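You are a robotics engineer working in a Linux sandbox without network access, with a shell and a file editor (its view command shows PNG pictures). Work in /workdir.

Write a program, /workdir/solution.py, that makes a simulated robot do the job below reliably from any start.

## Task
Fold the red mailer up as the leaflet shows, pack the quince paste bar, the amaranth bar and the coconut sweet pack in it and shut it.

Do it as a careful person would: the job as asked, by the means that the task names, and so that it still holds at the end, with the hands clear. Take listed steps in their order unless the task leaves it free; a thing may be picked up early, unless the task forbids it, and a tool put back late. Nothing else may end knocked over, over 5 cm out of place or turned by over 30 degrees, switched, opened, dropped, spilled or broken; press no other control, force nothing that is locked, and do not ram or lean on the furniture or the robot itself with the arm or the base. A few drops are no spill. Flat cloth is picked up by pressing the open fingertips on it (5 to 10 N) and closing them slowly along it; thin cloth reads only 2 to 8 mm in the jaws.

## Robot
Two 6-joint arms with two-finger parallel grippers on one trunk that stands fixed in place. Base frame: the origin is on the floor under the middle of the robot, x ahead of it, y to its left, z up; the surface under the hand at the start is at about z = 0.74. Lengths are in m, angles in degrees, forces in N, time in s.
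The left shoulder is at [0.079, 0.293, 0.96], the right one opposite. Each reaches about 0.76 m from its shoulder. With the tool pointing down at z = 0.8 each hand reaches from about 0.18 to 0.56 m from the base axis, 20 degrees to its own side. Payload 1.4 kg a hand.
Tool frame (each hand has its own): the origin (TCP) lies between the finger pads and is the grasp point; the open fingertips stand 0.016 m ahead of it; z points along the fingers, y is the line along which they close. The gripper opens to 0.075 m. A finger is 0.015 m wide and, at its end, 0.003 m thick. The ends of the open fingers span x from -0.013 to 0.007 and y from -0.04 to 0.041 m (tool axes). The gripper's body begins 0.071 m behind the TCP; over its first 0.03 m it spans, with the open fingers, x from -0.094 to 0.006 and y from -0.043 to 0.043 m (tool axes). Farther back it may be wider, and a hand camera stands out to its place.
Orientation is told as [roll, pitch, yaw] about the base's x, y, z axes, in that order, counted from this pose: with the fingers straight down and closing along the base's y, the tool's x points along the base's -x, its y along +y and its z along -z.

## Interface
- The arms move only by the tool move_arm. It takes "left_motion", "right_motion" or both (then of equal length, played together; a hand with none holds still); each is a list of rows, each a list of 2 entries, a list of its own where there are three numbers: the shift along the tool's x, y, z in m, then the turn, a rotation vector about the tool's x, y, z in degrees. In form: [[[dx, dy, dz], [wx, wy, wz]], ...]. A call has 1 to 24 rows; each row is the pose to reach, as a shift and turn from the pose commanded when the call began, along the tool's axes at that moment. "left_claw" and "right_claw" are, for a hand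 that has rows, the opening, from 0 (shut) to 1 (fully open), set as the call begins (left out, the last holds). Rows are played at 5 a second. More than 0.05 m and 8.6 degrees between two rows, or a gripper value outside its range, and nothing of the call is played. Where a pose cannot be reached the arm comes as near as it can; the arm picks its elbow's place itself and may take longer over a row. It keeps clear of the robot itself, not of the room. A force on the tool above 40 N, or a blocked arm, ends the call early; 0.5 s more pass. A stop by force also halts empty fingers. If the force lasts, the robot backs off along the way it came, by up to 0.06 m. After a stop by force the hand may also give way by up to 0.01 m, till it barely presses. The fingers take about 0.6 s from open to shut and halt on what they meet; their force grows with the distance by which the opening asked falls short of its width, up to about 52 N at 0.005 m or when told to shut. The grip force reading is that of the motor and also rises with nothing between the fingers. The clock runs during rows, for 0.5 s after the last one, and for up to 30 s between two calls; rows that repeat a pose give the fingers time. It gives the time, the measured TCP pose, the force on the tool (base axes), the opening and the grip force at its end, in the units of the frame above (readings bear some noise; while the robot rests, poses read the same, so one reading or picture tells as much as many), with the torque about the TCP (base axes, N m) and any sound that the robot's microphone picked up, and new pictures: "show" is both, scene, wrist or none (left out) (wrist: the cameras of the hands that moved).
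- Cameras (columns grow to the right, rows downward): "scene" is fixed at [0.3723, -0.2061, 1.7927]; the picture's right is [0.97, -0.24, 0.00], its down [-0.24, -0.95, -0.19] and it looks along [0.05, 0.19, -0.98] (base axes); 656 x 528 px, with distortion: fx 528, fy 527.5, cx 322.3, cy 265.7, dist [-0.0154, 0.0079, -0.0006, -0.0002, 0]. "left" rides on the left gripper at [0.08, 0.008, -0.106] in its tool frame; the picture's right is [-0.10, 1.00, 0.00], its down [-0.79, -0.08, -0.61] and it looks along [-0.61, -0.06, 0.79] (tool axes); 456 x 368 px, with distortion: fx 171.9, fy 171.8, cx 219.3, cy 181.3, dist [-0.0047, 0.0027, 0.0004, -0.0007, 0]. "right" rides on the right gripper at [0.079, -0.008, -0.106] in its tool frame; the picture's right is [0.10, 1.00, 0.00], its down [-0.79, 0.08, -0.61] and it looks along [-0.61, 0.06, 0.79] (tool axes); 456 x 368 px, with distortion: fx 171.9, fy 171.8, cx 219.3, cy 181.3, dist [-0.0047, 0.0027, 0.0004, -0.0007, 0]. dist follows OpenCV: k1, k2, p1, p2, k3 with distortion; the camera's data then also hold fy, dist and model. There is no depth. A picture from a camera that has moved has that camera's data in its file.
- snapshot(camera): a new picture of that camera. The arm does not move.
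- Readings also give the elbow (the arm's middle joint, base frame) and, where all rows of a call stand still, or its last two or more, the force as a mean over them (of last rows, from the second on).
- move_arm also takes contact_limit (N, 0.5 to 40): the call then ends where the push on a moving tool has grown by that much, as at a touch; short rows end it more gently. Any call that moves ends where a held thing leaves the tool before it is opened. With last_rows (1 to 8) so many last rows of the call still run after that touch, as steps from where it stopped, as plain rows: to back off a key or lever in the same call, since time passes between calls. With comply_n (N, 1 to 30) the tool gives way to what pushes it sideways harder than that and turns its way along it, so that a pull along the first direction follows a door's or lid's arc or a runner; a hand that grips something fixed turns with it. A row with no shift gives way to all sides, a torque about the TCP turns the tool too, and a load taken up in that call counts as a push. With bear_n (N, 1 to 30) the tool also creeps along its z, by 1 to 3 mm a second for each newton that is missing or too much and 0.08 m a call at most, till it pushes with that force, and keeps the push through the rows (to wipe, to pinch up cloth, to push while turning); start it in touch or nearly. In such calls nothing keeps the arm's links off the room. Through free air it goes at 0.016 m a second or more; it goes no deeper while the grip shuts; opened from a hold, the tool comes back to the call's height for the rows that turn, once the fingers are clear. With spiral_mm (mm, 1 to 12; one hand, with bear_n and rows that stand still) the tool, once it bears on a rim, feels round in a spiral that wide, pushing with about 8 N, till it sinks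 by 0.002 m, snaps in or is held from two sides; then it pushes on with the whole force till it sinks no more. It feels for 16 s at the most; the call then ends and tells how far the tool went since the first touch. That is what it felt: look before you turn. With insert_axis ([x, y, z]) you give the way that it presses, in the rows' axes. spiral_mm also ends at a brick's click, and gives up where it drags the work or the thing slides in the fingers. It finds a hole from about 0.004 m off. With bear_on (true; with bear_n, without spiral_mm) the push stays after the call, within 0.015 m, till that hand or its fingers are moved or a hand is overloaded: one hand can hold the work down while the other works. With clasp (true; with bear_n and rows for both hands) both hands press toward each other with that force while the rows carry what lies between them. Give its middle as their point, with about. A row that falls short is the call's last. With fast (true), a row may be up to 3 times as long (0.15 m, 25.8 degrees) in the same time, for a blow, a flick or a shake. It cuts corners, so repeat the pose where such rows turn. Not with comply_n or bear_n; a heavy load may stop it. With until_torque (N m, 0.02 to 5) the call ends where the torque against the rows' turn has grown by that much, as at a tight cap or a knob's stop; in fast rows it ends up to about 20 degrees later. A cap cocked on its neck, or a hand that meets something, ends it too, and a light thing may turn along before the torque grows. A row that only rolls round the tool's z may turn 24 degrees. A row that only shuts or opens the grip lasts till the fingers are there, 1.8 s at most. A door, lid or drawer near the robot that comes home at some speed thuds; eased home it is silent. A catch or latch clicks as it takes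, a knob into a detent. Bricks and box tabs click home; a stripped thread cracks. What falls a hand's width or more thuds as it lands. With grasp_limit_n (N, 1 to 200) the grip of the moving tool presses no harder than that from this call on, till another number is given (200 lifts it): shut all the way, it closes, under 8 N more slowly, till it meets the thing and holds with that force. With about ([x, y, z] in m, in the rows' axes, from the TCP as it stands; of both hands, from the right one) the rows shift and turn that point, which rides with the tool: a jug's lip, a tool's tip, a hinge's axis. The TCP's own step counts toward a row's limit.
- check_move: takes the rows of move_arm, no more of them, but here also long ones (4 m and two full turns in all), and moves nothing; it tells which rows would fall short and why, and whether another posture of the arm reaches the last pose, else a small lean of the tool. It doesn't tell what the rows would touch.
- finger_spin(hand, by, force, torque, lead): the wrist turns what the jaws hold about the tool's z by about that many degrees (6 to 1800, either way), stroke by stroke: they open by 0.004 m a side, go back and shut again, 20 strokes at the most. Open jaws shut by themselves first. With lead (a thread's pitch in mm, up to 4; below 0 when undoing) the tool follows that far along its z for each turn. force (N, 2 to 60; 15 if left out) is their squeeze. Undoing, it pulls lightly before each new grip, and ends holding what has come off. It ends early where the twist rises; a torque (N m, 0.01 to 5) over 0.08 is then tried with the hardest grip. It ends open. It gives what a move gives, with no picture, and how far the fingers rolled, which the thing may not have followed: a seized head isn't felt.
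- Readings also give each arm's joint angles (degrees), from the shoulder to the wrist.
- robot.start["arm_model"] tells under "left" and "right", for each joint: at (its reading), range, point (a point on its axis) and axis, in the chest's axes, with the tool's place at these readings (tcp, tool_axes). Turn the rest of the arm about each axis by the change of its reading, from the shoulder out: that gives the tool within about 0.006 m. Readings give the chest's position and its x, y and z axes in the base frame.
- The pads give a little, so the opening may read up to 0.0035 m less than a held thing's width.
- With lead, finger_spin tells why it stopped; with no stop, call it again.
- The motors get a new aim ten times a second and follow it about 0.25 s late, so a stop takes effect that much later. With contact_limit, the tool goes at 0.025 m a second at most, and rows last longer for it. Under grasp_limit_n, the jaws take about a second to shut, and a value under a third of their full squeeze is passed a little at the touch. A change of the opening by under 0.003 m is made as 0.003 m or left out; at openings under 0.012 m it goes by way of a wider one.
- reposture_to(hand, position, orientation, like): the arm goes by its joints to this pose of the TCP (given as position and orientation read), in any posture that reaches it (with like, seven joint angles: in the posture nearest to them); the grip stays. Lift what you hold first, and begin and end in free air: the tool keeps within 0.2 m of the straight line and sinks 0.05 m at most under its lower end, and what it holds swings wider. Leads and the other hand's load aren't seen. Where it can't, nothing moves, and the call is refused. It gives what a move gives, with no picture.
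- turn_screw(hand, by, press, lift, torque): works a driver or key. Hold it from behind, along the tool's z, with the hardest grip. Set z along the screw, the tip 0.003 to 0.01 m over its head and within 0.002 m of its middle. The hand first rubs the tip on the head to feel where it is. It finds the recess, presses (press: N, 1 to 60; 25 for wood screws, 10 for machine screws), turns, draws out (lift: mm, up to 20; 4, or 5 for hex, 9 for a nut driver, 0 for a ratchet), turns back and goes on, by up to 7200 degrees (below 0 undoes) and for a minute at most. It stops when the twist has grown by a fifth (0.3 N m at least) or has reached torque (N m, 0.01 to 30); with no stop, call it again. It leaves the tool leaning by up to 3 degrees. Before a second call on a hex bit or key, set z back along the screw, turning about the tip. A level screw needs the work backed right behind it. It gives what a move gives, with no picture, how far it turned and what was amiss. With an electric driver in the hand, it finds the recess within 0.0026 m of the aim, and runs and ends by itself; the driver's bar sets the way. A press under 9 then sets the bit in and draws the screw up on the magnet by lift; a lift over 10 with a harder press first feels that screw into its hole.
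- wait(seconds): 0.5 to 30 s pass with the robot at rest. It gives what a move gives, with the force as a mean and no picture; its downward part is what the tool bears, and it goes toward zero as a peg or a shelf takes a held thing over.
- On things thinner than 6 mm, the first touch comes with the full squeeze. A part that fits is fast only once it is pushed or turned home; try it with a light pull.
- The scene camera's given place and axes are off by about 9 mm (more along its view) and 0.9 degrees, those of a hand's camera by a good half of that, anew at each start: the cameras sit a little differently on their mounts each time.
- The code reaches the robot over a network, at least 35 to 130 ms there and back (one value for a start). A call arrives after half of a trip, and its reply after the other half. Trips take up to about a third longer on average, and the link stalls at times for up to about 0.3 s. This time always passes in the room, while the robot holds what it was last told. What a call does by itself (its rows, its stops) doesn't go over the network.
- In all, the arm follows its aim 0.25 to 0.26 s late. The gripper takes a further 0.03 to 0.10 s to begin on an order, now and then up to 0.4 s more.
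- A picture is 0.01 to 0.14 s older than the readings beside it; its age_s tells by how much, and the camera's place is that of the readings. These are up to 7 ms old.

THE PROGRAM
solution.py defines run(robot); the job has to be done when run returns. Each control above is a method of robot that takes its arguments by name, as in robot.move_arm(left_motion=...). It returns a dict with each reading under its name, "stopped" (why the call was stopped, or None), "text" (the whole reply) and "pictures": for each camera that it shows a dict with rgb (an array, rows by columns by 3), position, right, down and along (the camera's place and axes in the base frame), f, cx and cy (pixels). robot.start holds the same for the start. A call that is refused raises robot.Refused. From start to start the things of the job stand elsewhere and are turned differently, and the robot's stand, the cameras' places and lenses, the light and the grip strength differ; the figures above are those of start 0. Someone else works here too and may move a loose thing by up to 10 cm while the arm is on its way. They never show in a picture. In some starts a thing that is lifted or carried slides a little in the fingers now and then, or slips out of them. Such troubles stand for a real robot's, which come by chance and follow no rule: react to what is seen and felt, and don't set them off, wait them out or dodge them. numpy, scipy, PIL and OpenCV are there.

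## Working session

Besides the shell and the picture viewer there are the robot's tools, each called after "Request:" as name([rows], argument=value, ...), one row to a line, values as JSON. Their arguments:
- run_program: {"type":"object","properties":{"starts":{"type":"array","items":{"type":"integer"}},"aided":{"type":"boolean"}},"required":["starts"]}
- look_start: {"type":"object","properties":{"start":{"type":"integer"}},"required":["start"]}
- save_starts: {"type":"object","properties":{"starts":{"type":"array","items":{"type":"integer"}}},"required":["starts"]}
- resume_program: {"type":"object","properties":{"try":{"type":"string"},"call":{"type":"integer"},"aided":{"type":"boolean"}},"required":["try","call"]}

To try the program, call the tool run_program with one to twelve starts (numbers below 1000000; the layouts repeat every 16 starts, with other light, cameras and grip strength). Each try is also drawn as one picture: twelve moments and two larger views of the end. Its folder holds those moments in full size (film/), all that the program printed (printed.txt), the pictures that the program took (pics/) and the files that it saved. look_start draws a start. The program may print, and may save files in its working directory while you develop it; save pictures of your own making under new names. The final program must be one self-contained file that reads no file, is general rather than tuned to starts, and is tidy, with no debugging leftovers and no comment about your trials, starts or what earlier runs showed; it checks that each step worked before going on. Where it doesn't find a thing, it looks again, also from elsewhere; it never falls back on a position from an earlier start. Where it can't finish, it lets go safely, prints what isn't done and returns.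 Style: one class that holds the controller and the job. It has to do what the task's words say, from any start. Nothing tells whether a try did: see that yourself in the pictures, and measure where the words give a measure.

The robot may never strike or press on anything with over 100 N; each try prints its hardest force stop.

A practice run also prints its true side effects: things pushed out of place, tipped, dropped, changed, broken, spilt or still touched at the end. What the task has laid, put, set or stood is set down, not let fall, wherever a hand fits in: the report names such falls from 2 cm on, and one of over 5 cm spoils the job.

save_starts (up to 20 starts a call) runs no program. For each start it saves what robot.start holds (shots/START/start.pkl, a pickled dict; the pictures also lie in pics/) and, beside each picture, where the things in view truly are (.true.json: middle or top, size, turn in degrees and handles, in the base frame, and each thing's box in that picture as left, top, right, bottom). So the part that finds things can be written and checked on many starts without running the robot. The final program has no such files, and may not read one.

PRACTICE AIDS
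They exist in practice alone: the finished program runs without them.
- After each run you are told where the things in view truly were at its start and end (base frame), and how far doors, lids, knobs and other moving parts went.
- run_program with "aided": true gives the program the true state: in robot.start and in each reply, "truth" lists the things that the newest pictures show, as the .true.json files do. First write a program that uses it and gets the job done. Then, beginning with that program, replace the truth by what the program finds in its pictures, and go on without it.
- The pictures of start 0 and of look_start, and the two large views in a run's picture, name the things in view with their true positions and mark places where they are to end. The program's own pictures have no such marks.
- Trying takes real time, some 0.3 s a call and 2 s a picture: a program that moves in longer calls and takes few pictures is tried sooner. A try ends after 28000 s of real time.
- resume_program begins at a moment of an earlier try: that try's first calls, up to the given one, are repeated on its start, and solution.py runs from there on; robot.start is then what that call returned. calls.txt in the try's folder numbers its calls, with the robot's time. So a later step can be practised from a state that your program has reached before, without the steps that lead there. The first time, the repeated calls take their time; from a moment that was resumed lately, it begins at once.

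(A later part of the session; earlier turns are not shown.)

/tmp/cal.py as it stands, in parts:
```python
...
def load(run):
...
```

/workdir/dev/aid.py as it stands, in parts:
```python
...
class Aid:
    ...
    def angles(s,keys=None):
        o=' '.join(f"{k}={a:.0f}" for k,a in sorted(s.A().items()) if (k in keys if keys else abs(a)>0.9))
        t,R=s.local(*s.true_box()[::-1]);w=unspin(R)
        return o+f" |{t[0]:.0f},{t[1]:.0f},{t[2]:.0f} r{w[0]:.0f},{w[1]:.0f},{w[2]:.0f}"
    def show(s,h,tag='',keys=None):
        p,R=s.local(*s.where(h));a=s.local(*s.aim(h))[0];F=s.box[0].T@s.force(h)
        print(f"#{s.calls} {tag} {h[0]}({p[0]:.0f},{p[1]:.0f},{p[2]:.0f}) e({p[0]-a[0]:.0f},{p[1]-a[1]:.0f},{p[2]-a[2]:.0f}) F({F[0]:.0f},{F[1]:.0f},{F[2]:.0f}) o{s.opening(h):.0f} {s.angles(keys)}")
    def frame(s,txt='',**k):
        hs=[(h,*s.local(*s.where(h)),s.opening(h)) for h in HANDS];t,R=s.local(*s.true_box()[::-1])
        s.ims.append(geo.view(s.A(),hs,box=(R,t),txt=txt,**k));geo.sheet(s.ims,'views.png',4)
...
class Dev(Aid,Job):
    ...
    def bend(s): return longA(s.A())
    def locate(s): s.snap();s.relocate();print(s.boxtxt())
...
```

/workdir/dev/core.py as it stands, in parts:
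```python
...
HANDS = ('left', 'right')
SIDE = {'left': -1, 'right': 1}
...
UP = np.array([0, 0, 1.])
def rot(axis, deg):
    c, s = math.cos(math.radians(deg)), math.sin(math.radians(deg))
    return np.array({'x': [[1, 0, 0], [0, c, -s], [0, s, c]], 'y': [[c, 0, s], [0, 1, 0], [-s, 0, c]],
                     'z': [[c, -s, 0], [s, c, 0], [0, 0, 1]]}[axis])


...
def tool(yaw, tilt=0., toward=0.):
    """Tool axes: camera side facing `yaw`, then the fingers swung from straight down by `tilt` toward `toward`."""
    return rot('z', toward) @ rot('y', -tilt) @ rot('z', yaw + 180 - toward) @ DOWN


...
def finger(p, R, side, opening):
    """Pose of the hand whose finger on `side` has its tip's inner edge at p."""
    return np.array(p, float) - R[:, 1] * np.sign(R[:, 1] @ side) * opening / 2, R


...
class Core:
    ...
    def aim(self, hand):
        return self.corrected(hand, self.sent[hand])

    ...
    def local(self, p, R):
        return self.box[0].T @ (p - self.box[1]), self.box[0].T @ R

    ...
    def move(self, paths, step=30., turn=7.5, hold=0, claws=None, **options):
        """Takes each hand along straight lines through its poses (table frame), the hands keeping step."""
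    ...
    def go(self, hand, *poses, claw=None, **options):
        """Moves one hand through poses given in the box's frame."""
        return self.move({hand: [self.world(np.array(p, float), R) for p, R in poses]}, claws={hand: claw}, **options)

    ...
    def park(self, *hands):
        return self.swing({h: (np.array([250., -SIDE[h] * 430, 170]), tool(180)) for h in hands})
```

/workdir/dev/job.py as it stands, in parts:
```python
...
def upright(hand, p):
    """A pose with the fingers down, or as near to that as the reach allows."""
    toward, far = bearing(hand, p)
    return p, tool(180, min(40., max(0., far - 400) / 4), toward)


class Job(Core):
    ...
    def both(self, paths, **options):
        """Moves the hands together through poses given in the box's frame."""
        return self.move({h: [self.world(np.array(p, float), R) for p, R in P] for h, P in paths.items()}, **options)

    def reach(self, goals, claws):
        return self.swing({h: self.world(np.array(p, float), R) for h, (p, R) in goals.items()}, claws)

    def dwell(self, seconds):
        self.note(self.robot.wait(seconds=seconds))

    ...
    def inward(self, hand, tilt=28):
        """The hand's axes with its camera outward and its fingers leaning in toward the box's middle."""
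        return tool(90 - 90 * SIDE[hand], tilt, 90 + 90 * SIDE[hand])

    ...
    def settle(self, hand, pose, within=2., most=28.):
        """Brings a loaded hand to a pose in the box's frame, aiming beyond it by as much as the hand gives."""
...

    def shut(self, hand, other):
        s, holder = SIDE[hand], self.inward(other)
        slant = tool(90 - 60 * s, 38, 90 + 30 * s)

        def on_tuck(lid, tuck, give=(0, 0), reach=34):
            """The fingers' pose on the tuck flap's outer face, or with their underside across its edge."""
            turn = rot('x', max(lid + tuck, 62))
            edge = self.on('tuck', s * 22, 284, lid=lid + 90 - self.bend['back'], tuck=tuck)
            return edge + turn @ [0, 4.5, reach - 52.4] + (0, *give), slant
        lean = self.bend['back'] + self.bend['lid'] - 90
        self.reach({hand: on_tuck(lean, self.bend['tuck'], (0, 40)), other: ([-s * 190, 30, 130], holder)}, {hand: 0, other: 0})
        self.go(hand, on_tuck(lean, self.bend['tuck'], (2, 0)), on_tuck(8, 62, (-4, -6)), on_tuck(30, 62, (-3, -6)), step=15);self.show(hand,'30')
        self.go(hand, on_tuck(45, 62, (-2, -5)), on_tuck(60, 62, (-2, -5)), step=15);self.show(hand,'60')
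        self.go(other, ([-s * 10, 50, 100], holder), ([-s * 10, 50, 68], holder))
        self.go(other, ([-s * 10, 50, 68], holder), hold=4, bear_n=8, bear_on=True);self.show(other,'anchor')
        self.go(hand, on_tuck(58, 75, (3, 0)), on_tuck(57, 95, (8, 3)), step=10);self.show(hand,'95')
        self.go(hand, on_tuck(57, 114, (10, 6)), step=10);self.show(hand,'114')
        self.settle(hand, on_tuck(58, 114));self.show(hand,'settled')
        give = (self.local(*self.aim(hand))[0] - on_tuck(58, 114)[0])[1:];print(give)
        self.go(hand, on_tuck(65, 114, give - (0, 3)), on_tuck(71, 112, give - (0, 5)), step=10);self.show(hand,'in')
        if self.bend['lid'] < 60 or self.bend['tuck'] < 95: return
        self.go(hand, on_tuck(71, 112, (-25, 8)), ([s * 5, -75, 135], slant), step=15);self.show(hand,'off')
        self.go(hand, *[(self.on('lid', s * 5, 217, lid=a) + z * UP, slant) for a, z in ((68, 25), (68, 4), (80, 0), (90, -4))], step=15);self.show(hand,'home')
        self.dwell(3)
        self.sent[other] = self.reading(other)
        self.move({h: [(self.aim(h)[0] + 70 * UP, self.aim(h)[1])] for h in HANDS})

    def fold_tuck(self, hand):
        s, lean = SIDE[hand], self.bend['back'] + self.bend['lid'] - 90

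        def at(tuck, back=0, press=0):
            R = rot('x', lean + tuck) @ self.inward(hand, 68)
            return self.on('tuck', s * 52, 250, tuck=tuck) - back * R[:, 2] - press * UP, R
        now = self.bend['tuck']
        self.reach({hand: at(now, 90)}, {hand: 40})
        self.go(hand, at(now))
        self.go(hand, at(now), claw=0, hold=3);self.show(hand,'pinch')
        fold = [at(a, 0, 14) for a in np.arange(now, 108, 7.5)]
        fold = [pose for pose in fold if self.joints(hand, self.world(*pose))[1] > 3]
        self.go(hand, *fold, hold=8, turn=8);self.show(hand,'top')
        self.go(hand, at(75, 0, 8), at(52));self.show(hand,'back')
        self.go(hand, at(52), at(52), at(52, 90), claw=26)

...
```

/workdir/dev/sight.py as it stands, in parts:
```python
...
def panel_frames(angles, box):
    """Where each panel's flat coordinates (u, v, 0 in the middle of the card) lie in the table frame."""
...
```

```bash
cd /workdir; python3 - <<'E'
s=open('dev/job.py').read()
i=s.index("    def shut(self, hand, other):");j=s.index("    def fold_tuck(self, hand):")
new='''    def outside(self, panel, u, v, lid, tuck, off=4.5):
        """A point just off the outer face of the lid or its tuck flap; `lid` counts from upright."""
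        R, t = panel_frames(dict(self.bend, lid=lid + 90 - self.bend['back'], tuck=tuck), (np.eye(3), np.zeros(3)))[panel]
        return R @ [u, v, -off] + t

    def lower_lid(self, hand):
        s, lean, rest = SIDE[hand], self.bend['back'] + self.bend['lid'] - 90, self.bend['tuck']

        def at(lid, tuck, above=0):
            return self.outside('tuck', s * 10, 250, lid, tuck) + above * UP, self.inward(hand, 38)
        self.reach({hand: (at(lean, rest, 50)[0] + (s * 130, 0, 0), at(0, 0)[1])}, {hand: 0})
        self.go(hand, at(lean, rest, 50), at(lean, rest, 4));self.show(hand,'on')
        for a in (15, 40, 60, 78):
            self.go(hand, *[at(b, rest + 10, -6) for b in (a - 10, a)], step=15);self.show(hand,str(a))
        self.dwell(1)
        self.go(hand, at(65, rest + 5), at(50, rest), at(30, rest, 5), at(30, rest, 40), step=20)

    def shut(self, hand, other):
        s, lean, rest = SIDE[hand], self.bend['back'] + self.bend['lid'] - 90, self.bend['tuck']

        def on_lid(lid, above=0, v=165):
            return self.outside('lid', -s * 5, v, lid, 0, 5) + above * UP, self.inward(other, 18)

        def on_tuck(lid, tuck, give=(0, 0), v=268):
            return self.outside('tuck', s * 8, v, lid, tuck) + (0, *give), tool(90 - 90 * s, np.interp(tuck, (50, 110), (30, 50)), 90 + 20 * s)
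        self.reach({other: (on_lid(lean, 50)[0] - (s * 120, 0, 0), on_lid(0)[1]), hand: (on_tuck(lean, rest, (0, 30))[0] + (s * 140, 0, 0), on_tuck(0, rest)[1])}, {hand: 0, other: 0})
        self.go(other, on_lid(lean, 50), on_lid(lean), on_lid(56, -1), step=20, hold=1);self.show(other,'anchor')
        self.go(hand, on_tuck(56, rest, (0, 30)), on_tuck(56, rest), on_tuck(56, 70, (0, 2)), step=15);self.show(hand,'70')
        self.go(hand, on_tuck(56, 90, (4, 4)), step=10);self.show(hand,'90')
        self.go(hand, on_tuck(56, 112, (6, 7)), step=10);self.show(hand,'112')
        self.settle(hand, on_tuck(56, 112));self.show(hand,'settled');self.show(other)
        give = (self.local(*self.aim(hand))[0] - on_tuck(56, 112)[0])[1:];print(give)
        self.both({other: [on_lid(64, -2), on_lid(73, -3)], hand: [on_tuck(63, 112, give), on_tuck(69, 110, give, 262)]}, step=8, hold=1);self.show(hand,'in');self.show(other)
        if self.bend['lid'] < 60 or self.bend['tuck'] < 95: return
        self.go(hand, on_tuck(69, 110, (-25, 8), 262), ([s * 120, -90, 130], on_tuck(0, 110)[1]), step=25);self.show(other,'off')
        self.go(other, on_lid(82, -3), on_lid(92, -4), step=8, hold=2);self.show(other,'home')
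        self.dwell(3)
        self.go(other, on_lid(90, 10), on_lid(90, 70));self.show(other,'up')

'''
open('dev/job.py','w').write(s[:i]+new+s[j:])
E
cat > solution.py <<'E'
import sys,time
sys.path.insert(0,'/workdir/dev')
from aid import *
def run(robot):
    b=Dev(robot,F=10,T=9);sh=b.show
    K=['L','T','lw','rw'];b.show=lambda h,t='':(sh(h,t,K),b.frame(az=0,el=0,sc=1.2,c=(0,10,115),size=(330,320)))
    b.lower_lid('right');b.park('right');b.locate();print(b.calls,b.angles(K))
    if b.bend['lid']<25: return
    b.shut('right','left');b.locate();print(b.calls,b.angles(K))
    b.dwell(5);b.locate();print(b.calls,b.angles(K))
E
```

```text
(no output)
```

Request:
resume_program(try="065_start12", call=239, aided=true)

```text
start 12: the program ran to its end; ended at 421 s after 22 calls; force stops 0; side effects: sweets box lid is still touched; sweets box flap is still touched; picture: runs/066_start12/film.png
truly, at the start (base frame, m): red mailer middle [0.386, 0.015, 0.741], turned -84.0 degrees; quince paste bar middle [0.333, 0.281, 0.75], turned -149.0 degrees; red mailer inside top [0.39, 0.016, 0.743], turned -84.0 degrees; amaranth bar middle [0.581, 0.278, 0.749], turned 22.0 degrees; coconut sweet pack middle [0.531, -0.208, 0.749], turned -17.0 degrees; red mailer right front ear middle [0.314, -0.115, 0.741], turned to -0.0 degrees (shut 90.0, open 0.0); red mailer right outer wall middle [0.401, -0.112, 0.741], turned to -0.0 degrees (shut 90.0, open 0.0); red mailer right wall top middle [0.404, -0.144, 0.741], turned to 0.0 degrees (shut 90.0, open 0.0); red mailer right inner wall middle [0.408, -0.175, 0.741], turned to 0.0 degrees (shut 90.0, open 0.0); red mailer front wall middle [0.299, 0.005, 0.741], turned to 0.0 degrees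 (shut 90.0, open 0.0); red mailer right back ear middle [0.486, -0.096, 0.741], turned to 0.0 degrees (shut 90.0, open 0.0); red mailer left front ear middle [0.287, 0.126, 0.741], turned to -0.0 degrees (shut 90.0, open 0.0); red mailer left inner wall middle [0.365, 0.206, 0.741], turned to 0.0 degrees (shut 90.0, open 0.0); red mailer left wall top middle [0.369, 0.174, 0.741], turned to 0.0 degrees (shut 90.0, open 0.0); red mailer left outer wall middle [0.372, 0.142, 0.741], turned to -0.0 degrees (shut 90.0, open 0.0); red mailer back wall middle [0.474, 0.025, 0.741], turned to -0.0 degrees (shut 90.0, open 0.0)
truly, at the end (base frame, m): red mailer middle [0.406, -0.002, 0.741], turned -90.0 degrees; quince paste bar middle [0.407, -0.058, 0.753], turned -87.0 degrees; red mailer tuck flap middle [0.33, -0.002, 0.807], turned to 44.9 degrees (shut 90.0, open 0.0); red mailer lid middle [0.408, -0.002, 0.811], turned to 77.6 degrees (shut 90.0, open 0.0); red mailer front wall middle [0.347, -0.002, 0.77], turned to 89.5 degrees (shut 90.0, open 0.0); red mailer back wall middle [0.465, -0.001, 0.771], turned to 91.3 degrees (shut 90.0, open 0.0); red mailer left wall top middle [0.406, 0.094, 0.799], turned to 94.6 degrees (shut 90.0, open 0.0); red mailer left lid wing middle [0.407, 0.106, 0.817], turned to -18.6 degrees (shut 90.0, open 0.0); red mailer right lid wing middle [0.403, -0.088, 0.79], turned to 90.3 degrees (shut 90.0, open 0.0); red mailer left outer wall middle [0.406, 0.097, 0.771], turned to 89.5 degrees (shut 90.0, open 0.0); red mailer right wall top middle [0.407, -0.097, 0.8], turned to 80.6 degrees (shut 90.0, open 0.0); red mailer right front ear middle [0.374, -0.097, 0.769], turned to 89.5 degrees (shut 90.0, open 0.0); red mailer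 right inner wall middle [0.407, -0.093, 0.772], turned to 98.6 degrees (shut 90.0, open 0.0); red mailer right outer wall middle [0.407, -0.1, 0.771], turned to 89.6 degrees (shut 90.0, open 0.0); red mailer right back ear middle [0.439, -0.097, 0.769], turned to 89.5 degrees (shut 90.0, open 0.0); mailer leaflet middle [0.815, -0.003, 0.873], turned -99.0 degrees
truly, parts that move: red mailer right front ear turns from 90 (shut) to 0 (open) degrees: -0 at the start, -0 to 89.5 on the way, 89.5 at the end; red mailer right outer wall turns from 90 (shut) to 0 (open) degrees: -0 at the start, -0 to 89.6 on the way, 89.6 at the end; red mailer right wall top turns from 90 (shut) to 0 (open) degrees: 0 at the start, 0 to 80.6 on the way, 80.6 at the end; red mailer right inner wall turns from 90 (shut) to 0 (open) degrees: 0 at the start, 0 to 98.6 on the way, 98.6 at the end; red mailer front wall turns from 90 (shut) to 0 (open) degrees: 0 at the start, 0 to 89.5 on the way, 89.5 at the end; red mailer right back ear turns from 90 (shut) to 0 (open) degrees: 0 at the start, 0 to 89.5 on the way, 89.5 at the end; red mailer left front ear turns from 90 (shut) to 0 (open) degrees: -0 at the start, -0 to -0 on the way, -0 at the end; red mailer left inner wall turns from 90 (shut) to 0 (open) degrees: 0 at the start, 0 to 98.3 on the way, 84.7 at the end
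#3 on r(9,73,196) e(-1,-2,2) F(-3,6,2) o0 L=-11 T=45 lw=15 rw=90 |-2,-2,0 r0,-0,-0
#4 15 r(8,17,179) e(-2,3,4) F(-1,5,3) o0 L=15 T=48 lw=15 rw=90 |-2,-2,-0 r0,-0,-0
#5 40 r(8,-30,149) e(-2,5,4) F(-0,3,4) o0 L=41 T=48 lw=10 rw=90 |-2,-2,-0 r-0,-0,-0
#6 60 r(8,-59,113) e(-2,1,5) F(-0,1,2) o0 L=62 T=48 lw=-6 rw=90 |-2,-2,-0 r0,-0,-0
#7 78 r(11,-76,71) e(1,-5,2) F(2,-2,3) o0 L=78 T=49 lw=-6 rw=90 |-2,-2,0 r0,-0,-0
box 381,-4 yaw -92.0
11 L=44 T=45 lw=-3 rw=90 |0,0,0 r-0,-0,-0
#13 anchor l(-4,21,90) e(1,0,0) F(2,3,1) o0 L=54 T=44 lw=-3 rw=90 |-0,0,0 r0,-0,0
#14 70 r(10,-72,109) e(2,-3,1) F(2,-2,1) o0 L=58 T=50 lw=-4 rw=90 |-0,4,0 r-0,-0,-0
#15 90 r(10,-61,100) e(2,-3,0) F(-0,0,3) o0 L=61 T=56 lw=-6 rw=90 |-1,13,-0 r0,-0,0
#16 112 r(9,-47,96) e(1,-4,0) F(1,-3,2) o0 L=65 T=55 lw=-9 rw=90 |-3,23,-0 r-0,-0,3
#18 settled r(8,-48,90) e(1,-1,2) F(-1,1,2) o0 L=67 T=55 lw=-11 rw=90 |-4,25,-0 r-0,-0,2
#18  l(-5,22,90) e(0,2,1) F(1,1,0) o0 L=67 T=55 lw=-11 rw=90 |-4,25,-0 r-0,-0,2
[ 2.2 -1.7]
#19 in r(10,-55,70) e(2,-2,1) F(-2,0,-1) o0 L=78 T=45 lw=-19 rw=90 |-4,25,0 r-0,-0,2
#19  l(-6,15,76) e(-1,2,1) F(0,2,2) o0 L=78 T=45 lw=-19 rw=90 |-4,25,0 r-0,-0,2
box 406,-2 yaw -89.7
20 L=78 T=45 lw=-19 rw=90 |0,0,0 r-0,-0,-0
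box 406,-2 yaw -89.7
22 L=78 T=45 lw=-19 rw=90 |0,0,-0 r-0,-0,-0
```

```bash
cd /workdir; ls runs/066_start12 runs/066_start12/film; python3 - <<'E'
import pickle,sys
sys.path.insert(0,'/workdir/dev')
L=pickle.load(open('/workdir/runs/066_start12/log.pkl','rb'))
for e in L: print(e['read']['t'],{k:round(v) for k,v in e['A'].items()})
L=pickle.load(open('/workdir/runs/065_start12/log.pkl','rb'))
e=L[-1];print(e['read']['t'],{k:round(v) for k,v in e['A'].items()})
E
```

```text
runs/066_start12:
calls.txt
film
film.png
log.pkl
pics
printed.txt
sent.pkl
solution.py
views.png

runs/066_start12/film:
00_275s.png
01_289s.png
02_308s.png
03_324s.png
04_343s.png
05_363s.png
06_383s.png
07_383s.png
08_400s.png
09_415s.png
10_420s.png
11_421s.png
382.7 {'F': 10, 'B': 0, 'L': 0, 'T': 9, 'lfe': 0, 'lbe': 0, 'lo': 90, 'lt': 81, 'li': 98, 'lw': 15, 'rfe': 0, 'rbe': 90, 'ro': 90, 'rt': 81, 'ri': 99, 'rw': 90}
400.0 {'F': 89, 'B': 91, 'L': 44, 'T': 45, 'lfe': 90, 'lbe': 90, 'lo': 90, 'lt': 94, 'li': 85, 'lw': -3, 'rfe': 90, 'rbe': 90, 'ro': 90, 'rt': 81, 'ri': 99, 'rw': 90}
414.3 {'F': 90, 'B': 91, 'L': 78, 'T': 45, 'lfe': 90, 'lbe': 90, 'lo': 90, 'lt': 94, 'li': 85, 'lw': -19, 'rfe': 90, 'rbe': 90, 'ro': 90, 'rt': 81, 'ri': 99, 'rw': 90}
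420.4 {'F': 90, 'B': 91, 'L': 78, 'T': 45, 'lfe': 90, 'lbe': 90, 'lo': 90, 'lt': 95, 'li': 85, 'lw': -19, 'rfe': 90, 'rbe': 90, 'ro': 90, 'rt': 81, 'ri': 99, 'rw': 90}
382.3 {'F': 89, 'B': 90, 'L': -11, 'T': 44, 'lfe': 90, 'lbe': 90, 'lo': 90, 'lt': 81, 'li': 98, 'lw': 91, 'rfe': 90, 'rbe': 90, 'ro': 90, 'rt': 81, 'ri': 99, 'rw': 91}
```

View /workdir/runs/066_start12/film.png

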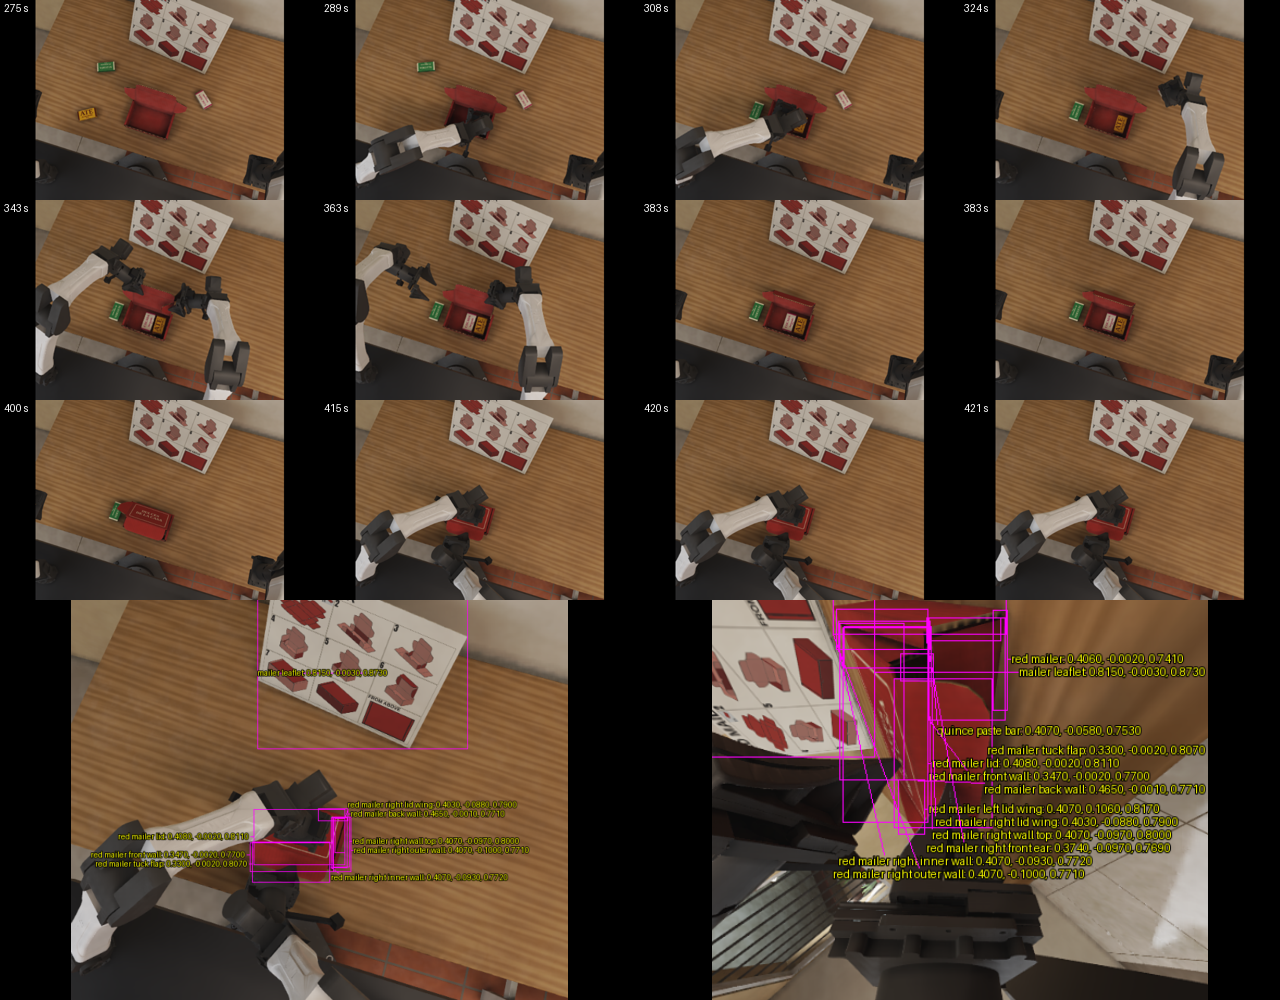

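```bash
cd /workdir; python3 - <<'E'
s=open('dev/job.py').read()
i=s.index("    def shut(self, hand, other):");j=s.index("    def fold_tuck(self, hand):")
new='''    def shut(self, hand, other):
        s, lean, rest = SIDE[hand], self.bend['back'] + self.bend['lid'] - 90, self.bend['tuck']
        stop, slant = rot('x', -20) @ self.inward(other, 35), tool(90 - 90 * s, 36, 90 + 12 * s)

        def on_tuck(lid, tuck, give=(0, 0), v=267):
            return finger(self.outside('tuck', s * 5, v, lid, tuck) + (0, *give), slant, [0, -1, 0], 40)
        self.reach({other: ([-s * 170, 85, 80], stop), hand: (on_tuck(lean, rest, (0, 30))[0] + (s * 140, 0, 0), slant)}, {hand: 40, other: 0})
        self.go(hand, on_tuck(lean, rest, (0, 30)), on_tuck(lean, rest), on_tuck(54, rest + 8, (0, -2)), step=20);self.show(hand,'down')
        self.go(other, ([-s * 12, 80, 40], stop), ([-s * 10, 66, 6], stop), ([-s * 12, 66, -9], stop), step=25);self.show(other,'stop')
        self.go(hand, on_tuck(54, 70, (2, 2)), on_tuck(54, 90, (6, 5)), step=10);self.show(hand,'90')
        self.go(hand, on_tuck(55, 110, (10, 8)), step=10);self.show(hand,'110')
        self.settle(hand, on_tuck(55, 110));self.show(hand,'settled');self.show(other)
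        give = (self.local(*self.aim(hand))[0] - on_tuck(55, 110)[0])[1:];print(give)
        self.go(hand, on_tuck(62, 110, give - (0, 3)), on_tuck(69, 108, give - (0, 6)), step=8, hold=1);self.show(hand,'in')
        if self.bend['lid'] < 60 or self.bend['tuck'] < 95: return
        self.go(hand, on_tuck(67, 108, (-20, 12)), on_tuck(67, 108, (-40, 60)), step=25);self.show(hand,'off')
        self.go(hand, *[(self.outside('lid', 0, 215, a, 0) + z * UP, self.inward(hand, 18)) for a, z in ((66, 25), (68, 2), (80, -2), (91, -5))], claw=0, step=15, hold=2);self.show(hand,'home')
        self.dwell(3)
        self.move({h: [(self.aim(h)[0] + 90 * UP + self.box[0] @ [0, 20 * (h == other), 0], self.aim(h)[1])] for h in HANDS});self.show(hand,'up')

'''
open('dev/job.py','w').write(s[:i]+new+s[j:])
s=open('dev/job.py').read()
s=s.replace("for a in (15, 40, 60, 78):","for a in (15, 40, 55, 68):").replace("self.go(hand, at(65, rest + 5), at(50, rest), at(30, rest, 5), at(30, rest, 40), step=20)","self.go(hand, at(50, rest), at(30, rest, 5), at(30, rest, 40), step=20)")
open('dev/job.py','w').write(s)
E
cat > solution.py <<'E'
import sys,time
sys.path.insert(0,'/workdir/dev')
from aid import *
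def run(robot):
    b=Dev(robot,F=10,T=9);sh=b.show
    K=['L','T','lw','rw'];b.show=lambda h,t='':(sh(h,t,K),b.frame(az=0,el=0,sc=1.2,c=(0,10,115),size=(330,320)))
    print(b.angles(K),b.sweets())
    if b.bend['left wing']<80: return
    b.lower_lid('right');b.park('right');b.locate();print(b.calls,b.angles(K))
    if b.bend['lid']<25: return
    b.shut('right','left');b.locate();print(b.calls,b.angles(K))
    b.dwell(5);b.locate();print(b.calls,b.angles(K))
E
```

```text
(no output)
```

Request:
resume_program(try="065_start12", call=238, aided=true)

```text
start 12: the program ran to its end; ended at 431 s after 27 calls; force stops 0; side effects: none; picture: runs/067_start12/film.png
truly, at the start (base frame, m): red mailer middle [0.386, 0.015, 0.741], turned -84.0 degrees; quince paste bar middle [0.333, 0.281, 0.75], turned -149.0 degrees; red mailer inside top [0.39, 0.016, 0.743], turned -84.0 degrees; amaranth bar middle [0.581, 0.278, 0.749], turned 22.0 degrees; coconut sweet pack middle [0.531, -0.208, 0.749], turned -17.0 degrees; red mailer right front ear middle [0.314, -0.115, 0.741], turned to -0.0 degrees (shut 90.0, open 0.0); red mailer right outer wall middle [0.401, -0.112, 0.741], turned to -0.0 degrees (shut 90.0, open 0.0); red mailer right wall top middle [0.404, -0.144, 0.741], turned to 0.0 degrees (shut 90.0, open 0.0); red mailer right inner wall middle [0.408, -0.175, 0.741], turned to 0.0 degrees (shut 90.0, open 0.0); red mailer front wall middle [0.299, 0.005, 0.741], turned to 0.0 degrees (shut 90.0, open 0.0); red mailer right back ear middle [0.486, -0.096, 0.741], turned to 0.0 degrees (shut 90.0, open 0.0); red mailer left front ear middle [0.287, 0.126, 0.741], turned to -0.0 degrees (shut 90.0, open 0.0); red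 mailer left inner wall middle [0.365, 0.206, 0.741], turned to 0.0 degrees (shut 90.0, open 0.0); red mailer left wall top middle [0.369, 0.174, 0.741], turned to 0.0 degrees (shut 90.0, open 0.0); red mailer left outer wall middle [0.372, 0.142, 0.741], turned to -0.0 degrees (shut 90.0, open 0.0); red mailer back wall middle [0.474, 0.025, 0.741], turned to -0.0 degrees (shut 90.0, open 0.0)
truly, at the end (base frame, m): red mailer middle [0.383, -0.006, 0.741], turned -91.0 degrees; quince paste bar middle [0.381, -0.062, 0.753], turned -90.0 degrees; red mailer back wall middle [0.441, -0.008, 0.771], turned to 90.8 degrees (shut 90.0, open 0.0); red mailer lid middle [0.383, -0.006, 0.797], turned to 91.5 degrees (shut 90.0, open 0.0); red mailer left wall top middle [0.385, 0.089, 0.8], turned to 81.0 degrees (shut 90.0, open 0.0); red mailer left lid wing middle [0.385, 0.081, 0.776], turned to 90.7 degrees (shut 90.0, open 0.0); red mailer left inner wall middle [0.385, 0.085, 0.772], turned to 98.2 degrees (shut 90.0, open 0.0); red mailer left outer wall middle [0.385, 0.092, 0.771], turned to 89.6 degrees (shut 90.0, open 0.0); red mailer front wall middle [0.323, -0.005, 0.77], turned to 89.4 degrees (shut 90.0, open 0.0); red mailer tuck flap middle [0.327, -0.005, 0.769], turned to 88.0 degrees (shut 90.0, open 0.0); red mailer right wall top middle [0.38, -0.101, 0.8], turned to 80.6 degrees (shut 90.0, open 0.0); red mailer right back ear middle [0.413, -0.102, 0.769], turned to 89.5 degrees (shut 90.0, open 0.0); red mailer right lid wing middle [0.381, -0.093, 0.776], turned to 90.8 degrees (shut 90.0, open 0.0); red mailer right inner wall middle [0.38, -0.098, 0.772], turned to 98.6 degrees (shut 90.0, open 0.0); red mailer right outer wall middle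 [0.38, -0.105, 0.771], turned to 89.6 degrees (shut 90.0, open 0.0); mailer leaflet middle [0.815, -0.003, 0.873], turned -99.0 degrees
truly, parts that move: red mailer right front ear turns from 90 (shut) to 0 (open) degrees: -0 at the start, -0 to -0 on the way, -0 at the end; red mailer right outer wall turns from 90 (shut) to 0 (open) degrees: -0 at the start, -0 to 89.6 on the way, 89.6 at the end; red mailer right wall top turns from 90 (shut) to 0 (open) degrees: 0 at the start, 0 to 80.6 on the way, 80.6 at the end; red mailer right inner wall turns from 90 (shut) to 0 (open) degrees: 0 at the start, 0 to 98.6 on the way, 98.6 at the end; red mailer front wall turns from 90 (shut) to 0 (open) degrees: 0 at the start, 0 to 89.5 on the way, 89.4 at the end; red mailer right back ear turns from 90 (shut) to 0 (open) degrees: 0 at the start, 0 to 89.5 on the way, 89.5 at the end; red mailer left front ear turns from 90 (shut) to 0 (open) degrees: -0 at the start, -0 to -0 on the way, -0 at the end; red mailer left inner wall turns from 90 (shut) to 0 (open) degrees: 0 at the start, 0 to 98.3 on the way, 98.2 at the end
L=-11 T=44 lw=91 rw=91 |-1,-0,0 r0,-0,-1 qui 55,-1,13 y0 t0 | ama -55,1,12 y179 t0 | coc 1,1,12 y-1 t0 | 
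#3 on r(9,73,196) e(-1,-2,2) F(-3,5,2) o0 L=-11 T=45 lw=91 rw=91 |-1,-0,0 r0,0,-1
#4 15 r(8,18,179) e(-2,4,4) F(-2,5,3) o0 L=15 T=47 lw=91 rw=91 |-1,-0,-0 r-0,-0,-1
#5 40 r(8,-31,148) e(-2,3,4) F(-2,4,3) o0 L=42 T=47 lw=91 rw=91 |-1,-0,-0 r-0,-0,-1
#6 55 r(8,-54,121) e(-2,1,4) F(-0,2,2) o0 L=57 T=47 lw=91 rw=91 |-1,1,-0 r0,-0,-1
#7 68 r(10,-69,94) e(0,-3,3) F(1,-0,2) o0 L=69 T=47 lw=91 rw=91 |-1,1,-0 r0,-0,-1
box 383,-5 yaw -92.3
11 L=38 T=44 lw=91 rw=91 |0,0,0 r0,-0,0
#13 down r(7,-54,133) e(1,-0,2) F(-1,0,2) o40 L=54 T=45 lw=91 rw=91 |0,-0,0 r0,0,-0
#14 stop l(-10,64,2) e(2,-2,11) F(-5,-4,12) o0 L=54 T=46 lw=91 rw=91 |0,-1,0 r0,-0,0
#15 90 r(8,-44,117) e(2,-7,-0) F(2,-4,1) o40 L=56 T=70 lw=91 rw=91 |0,-1,0 r-0,-0,0
#16 110 r(9,-35,108) e(3,-11,-4) F(2,-6,3) o40 L=57 T=94 lw=91 rw=91 |1,-0,0 r0,-0,0
#19 settled r(7,-33,103) e(10,-11,-4) F(4,-4,2) o40 L=58 T=101 lw=91 rw=91 |1,-0,0 r0,-0,0
#19  l(-10,64,2) e(2,-2,11) F(-4,-3,11) o0 L=58 T=101 lw=91 rw=91 |1,-0,0 r0,-0,0
[10.5  4.1]
#20 in r(9,-37,72) e(3,-8,-2) F(0,-4,3) o40 L=74 T=102 lw=91 rw=91 |1,-0,-0 r0,-0,1
#21 off r(8,-81,140) e(2,-2,-0) F(-4,1,-1) o40 L=74 T=101 lw=91 rw=91 |1,-0,0 r0,-0,1
#22 home r(2,-41,59) e(2,-1,2) F(1,1,2) o0 L=91 T=88 lw=91 rw=91 |1,-0,-0 r0,-0,1
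#24 up r(2,-41,146) e(2,-1,-1) F(0,1,-1) o0 L=92 T=88 lw=91 rw=91 |1,-0,0 r0,-0,1
box 383,-6 yaw -91.4
25 L=92 T=88 lw=91 rw=91 |0,0,0 r0,-0,0
box 383,-6 yaw -91.4
27 L=92 T=88 lw=91 rw=91 |0,0,0 r0,-0,0
```

View /workdir/runs/067_start12/film.png

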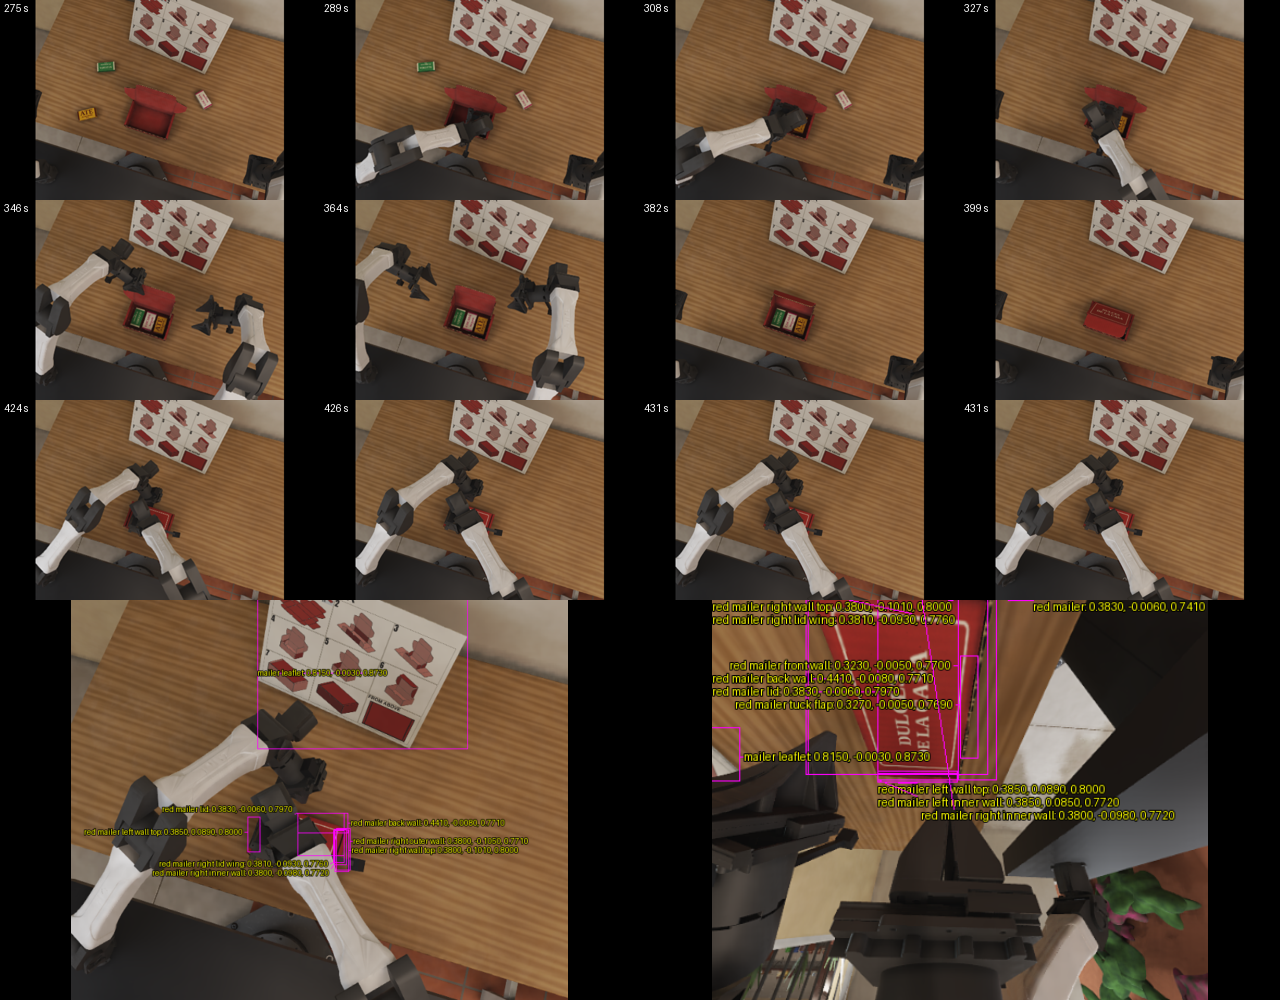

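```bash
cd /workdir; sed -i "s/return finger(self.outside('tuck', s \* 5, v, lid, tuck) + (0, \*give), slant/return finger(self.outside('tuck', s * 5, v, lid, tuck, 1.5) + (0, *give), slant/" dev/job.py
```

```text
(no output)
```

```bash
cd /workdir; ls /tmp/*.py | tr '\n' ' '; cat /tmp/cal.py; cat /tmp/c5.py; ls runs/*/log.pkl | tr '\n' ' '; python3 -c "
import pickle,numpy as np
np.set_printoptions(precision=1,suppress=True,linewidth=200)
for k,v in pickle.load(open('dev/cal3.pkl','rb')).items(): print(k,v)"
```

```text
/tmp/c2.py /tmp/c3.py /tmp/c4.py /tmp/c5.py /tmp/cal.py /tmp/e1.py /tmp/e2.py /tmp/h1.py /tmp/h2.py /tmp/k1.py /tmp/lay.py /tmp/sw.py /tmp/t.py import sys,pickle,json,time,os;sys.path.insert(0,'/workdir/dev')
from aid import *
np.set_printoptions(precision=2)
def load(run):
    L=pickle.load(open(f'runs/{run}/log.pkl','rb'));R,t=L[0]['box'];box=(rot('z',math.degrees(math.atan2(R[1,0],R[0,0]))),t*[1,1,0]);fr=panel_frames({},box);D={h:[] for h in HANDS}
    for l in L[1:]:
        h=l['cam'];p=l['pic'];Rt,tt=told_pose(p);w=make_view(p,Rt,tt);aim_view(w,fr)
        fit_model([w],{},box,[0]*6,{},[[25,25,25,5,5,5]],(20,15,12,9,6,4,3,2.5))
        f=fit_model([w],{},box,[0]*6,{},[[25,25,25,5,5,5]],(3,2.5,2.5))
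        c=Core.__new__(Core);c.state=l['read'];pr,Rr=c.reading(h)
        D[h].append(dict(q=inverse(h,pr,Rr)[0],R=w['R'],t=w['t'],S=f['spread'][6:,6:],mR=Rr.T@Rt,mt=Rr.T@(tt-pr),n=f['found'][:,1].sum(),N=len(f['found']),ja=np.array(l['read'][h+'_joint angles'])[[0,1,3,4,5,6]]))
    return D
if not os.path.exists('/tmp/cal.pkl'): pickle.dump({r:load('018_start'+r) for r in ('12','2','19')},open('/tmp/cal.pkl','wb'))
ALL=pickle.load(open('/tmp/cal.pkl','rb'))
def jac(h,q):
    p,R=forward(h,q);J=[]
    for d in np.eye(6)*.01:
        p2,R2=forward(h,q+d);J.append(np.r_[p2-p,unspin(R2@R.T)]*100)
    return np.array(J).T
def torque(h,q):
    def U(q):
        p,R=forward(h,q);c=p+R@[-44,0,-130];W=p-R@[44,0,182.3]
        e=264*np.cos(np.radians(q[1]));f=e+(rot('y',q[1]+q[2]-90)@[245,0,60])[2]
        return (.9*c[2]+.5*W[2]+.5*f+.9*(e+f)/2+.5*e+1.2*e/2)*9.81e-3
    return np.array([(U(q-d)-U(q))/np.radians(.01) for d in np.eye(6)*.01])
def model(h,d,x,mode):
    q=d['q']+x[:6]
    if 'g' in mode: q=q+x[12:18]*d['tq']
    if 's' in mode: q=q+x[18:24]*np.tanh(d['tq']/.15)
    if 'k' in mode: q=q+x[24:30]*(d['q']-[30,40,80,45,90,0])/57
    if 'b' in mode: q=q+x[30:36]*d['dir']
    p,R=forward(h,q);return R@spin(x[9:12])@d['mR'],p+R@(d['mt']+x[6:9]),p,R
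def fit(h,D,mode,play=.3):
    def res(x):
        o=[x/np.r_[[4]*6,[4]*3,[.5]*3,[1]*24]]
        for d in D:
            R,t,_,_=model(h,d,x,mode);o.append(d['W']@np.r_[d['t']-t,unspin(d['R']@R.T)])
        return np.concatenate(o)
    return least_squares(res,np.zeros(36),loss='soft_l1').x
if __name__=='__main__':
  for r,DD in ALL.items():
    for h,D in DD.items():
        for i,d in enumerate(D):
            d['tq']=torque(h,d['q']);d['dir']=np.sign(d['q']-D[i-1]['q']) if i else np.zeros(6);J=jac(h,d['q']);p,R=forward(h,d['q']);arm=R@d['mt'];J[:3]+=np.cross(np.radians(J[3:].T),arm).T
            d['W']=np.linalg.inv(np.linalg.cholesky(d['S']*.5+J@J.T*.2**2+np.diag([.3]*3+[.01]*3)))
        print(r,h,'min n',min(d['n'] for d in D),'frac',min(d['n']/d['N'] for d in D).round(2),'sig',np.median([np.sqrt(np.diag(d['S']))*.5 for d in D],0))
        for mode in ('','g','gs','gk','gb','gskb'):
            x=fit(h,D,mode);E=[]
            for d in D:
                R,t,p,Rp=model(h,d,x,mode);dR=d['R']@R.T;g=p*[1,1,0];E.append(np.r_[d['t']+dR@(p-t)-p,unspin(dR)])
            print(f'  {mode:5}',np.std(E,0),x[:12] if mode in('','g') else '',*[x[12+6*i:18+6*i] for i,m in enumerate('gskb') if m==mode[-1:] ])
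import sys;sys.path.insert(0,'/tmp')
src=open('/tmp/c4.py').read().split("for r,DD in ALL")[0];exec(src)
import cv2
def prep(h,D):
    for i,d in enumerate(D):
        d['tq']=torque(h,d['q']);J=jac(h,d['q']);p,R=forward(h,d['q']);arm=R@d['mt'];J[:3]+=np.cross(np.radians(J[3:].T),arm).T
        d['W']=np.linalg.inv(np.linalg.cholesky(d['S']*.1+J@J.T*.1**2+np.diag([.1]*3+[.004]*3)))
def fit2(h,D,mode,flex=0):
    I=list(range(12))+[i for m in mode.split() for i in M[m]];sl=np.r_[[4]*6,[6]*3,[.5]*3,[1]*6,[2]*7,12,12,4,[1]*6]
    def full(y): x=np.zeros(34);x[12:18]=flex;x[I]=y;return x
    def res(y):
        x=full(y);o=[y/sl[I]]
        for d in D:
            R,t,_,_=model2(h,d,x);o.append(d['W']@np.r_[d['t']-t,unspin(d['R']@R.T)])
        return np.concatenate(o)
    s=least_squares(res,np.zeros(len(I)),loss='soft_l1');return full(s.x),s.cost
OUT={}
for r,DD in ALL.items():
    L=pickle.load(open(f'runs/018_start{r}/log.pkl','rb'))
    for h,D in DD.items():
        D=[d for d in D if d['n']>30];prep(h,D)
        xg,cg=fit2(h,D,'g tr');x,c=fit2(h,D,'tr');OUT[int(r),h]=x
        E=[]
        for k in range(3):
            xs,_=fit2(h,D[k::3],'tr');E+=[model2(h,d,xs)[2]-model2(h,d,x)[2] for d in D]
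        print(r,h,f'{cg:.0f} {c:.0f}','flex',xg[13:17],'off',x[:6],'mount',x[6:12],'tr',x[25:28],'8view',np.sqrt(np.mean(np.square(E),0)))
        P=[l['pic'] for l in L if l['cam']==h];im=np.percentile([p['rgb'][...,0] for p in P],75,axis=0).astype(np.float32)
        d=D[0];v=make_view(P[0],spin(x[9:12])@d['mR'],d['mt']+x[6:9]);o=[]
        for s in (1,-1):
            a=project(v,np.array([7,s*39,0.]));j,i=int(a[0])-14,int(a[1])-14;c=cv2.resize(im[i:i+28,j:j+28],None,fx=8,fy=8,interpolation=cv2.INTER_CUBIC)
            c=cv2.cvtColor(np.uint8(np.clip(c*1.5,0,255)),cv2.COLOR_GRAY2BGR)
            for p in ([7,s*37.5,0],[7,s*40.5,0],[-6,s*37.5,0],[7,s*37.5,-10]): cv2.circle(c,tuple(np.int32((project(v,np.array(p,float))-[j,i]+.5)*8)),2,(0,0,255),-1)
            o.append(c)
        OUT.setdefault('im',[]).append(np.vstack(o))
cv2.imwrite('/tmp/a.png',np.hstack(OUT.pop('im')));pickle.dump(OUT,open('dev/cal3.pkl','wb'))
runs/003_start12/log.pkl runs/004_start1/log.pkl runs/005_start12/log.pkl runs/006_start12/log.pkl runs/007_start12/log.pkl runs/010_start12/log.pkl runs/011_start12/log.pkl runs/012_start12/log.pkl runs/013_start12/log.pkl runs/014_start12/log.pkl runs/017_start12/log.pkl runs/018_start12/log.pkl runs/018_start19/log.pkl runs/018_start2/log.pkl runs/019_start12/log.pkl runs/020_start12/log.pkl runs/021_start12/log.pkl runs/022_start12/log.pkl runs/023_start12/log.pkl runs/024_start12/log.pkl runs/025_start12/log.pkl runs/026_start12/log.pkl runs/027_start12/log.pkl runs/028_start12/log.pkl runs/029_start12/log.pkl runs/030_start12/log.pkl runs/031_start12/log.pkl runs/032_start12/log.pkl runs/033_start12/log.pkl runs/034_start12/log.pkl runs/035_start12/log.pkl runs/036_start12/log.pkl runs/037_start12/log.pkl runs/038_start12/log.pkl runs/039_start12/log.pkl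 runs/040_start12/log.pkl runs/041_start12/log.pkl runs/042_start12/log.pkl runs/043_start12/log.pkl runs/044_start12/log.pkl runs/045_start12/log.pkl runs/046_start12/log.pkl runs/047_start12/log.pkl runs/048_start12/log.pkl runs/049_start12/log.pkl runs/050_start12/log.pkl runs/051_start12/log.pkl runs/052_start12/log.pkl runs/053_start12/log.pkl runs/054_start12/log.pkl runs/055_start12/log.pkl runs/056_start12/log.pkl runs/057_start12/log.pkl runs/058_start12/log.pkl runs/059_start12/log.pkl runs/060_start12/log.pkl runs/061_start12/log.pkl runs/062_start12/log.pkl runs/063_start12/log.pkl runs/064_start12/log.pkl runs/065_start12/log.pkl runs/066_start12/log.pkl runs/067_start12/log.pkl (12, 'left') [ -0.    0.    0.1  -4.8   1.4  -4.   -7.3  -0.6   4.6   0.2  -0.2   0.    0.    0.    0.    0.    0.    0.    0.    0.    0.    0.    0.    0.    0.  -19.6   7.6   0.5   0.    0.    0.    0.    0.
   0. ]
(12, 'right') [ 0.8  0.1 -0.3  3.2  1.9 -2.1  2.1  0.1  1.4 -0.3 -0.3 -0.   0.   0.   0.   0.   0.   0.   0.   0.   0.   0.   0.   0.   0.  11.8  2.9 -4.8  0.   0.   0.   0.   0.   0. ]
(2, 'left') [-0.3 -0.2  0.4 -0.2  1.  -0.3 -6.2  4.5  3.1  0.1  0.6 -0.   0.   0.   0.   0.   0.   0.   0.   0.   0.   0.   0.   0.   0.  -1.8  3.6 -1.4  0.   0.   0.   0.   0.   0. ]
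(2, 'right') [-0.2 -0.5  0.9  1.7 -0.4  1.8  2.6 -2.6  1.8  0.3  0.6  0.1  0.   0.   0.   0.   0.   0.   0.   0.   0.   0.   0.   0.   0.   9.5 -0.1 -2.6  0.   0.   0.   0.   0.   0. ]
(19, 'left') [ -0.1  -0.1  -0.1  -3.4   0.4  -1.4  -4.6  -3.7   7.4   0.3   0.4   0.1   0.    0.    0.    0.    0.    0.    0.    0.    0.    0.    0.    0.    0.  -15.5   1.    1.9   0.    0.    0.    0.    0.
   0. ]
(19, 'right') [  0.   -0.2   0.5  -1.4   0.6  -5.5 -12.2   0.9  -2.2   0.3  -0.4  -0.1   0.    0.    0.    0.    0.    0.    0.    0.    0.    0.    0.    0.    0.   -5.    4.2   1.5   0.    0.    0.    0.    0.
   0. ]
```

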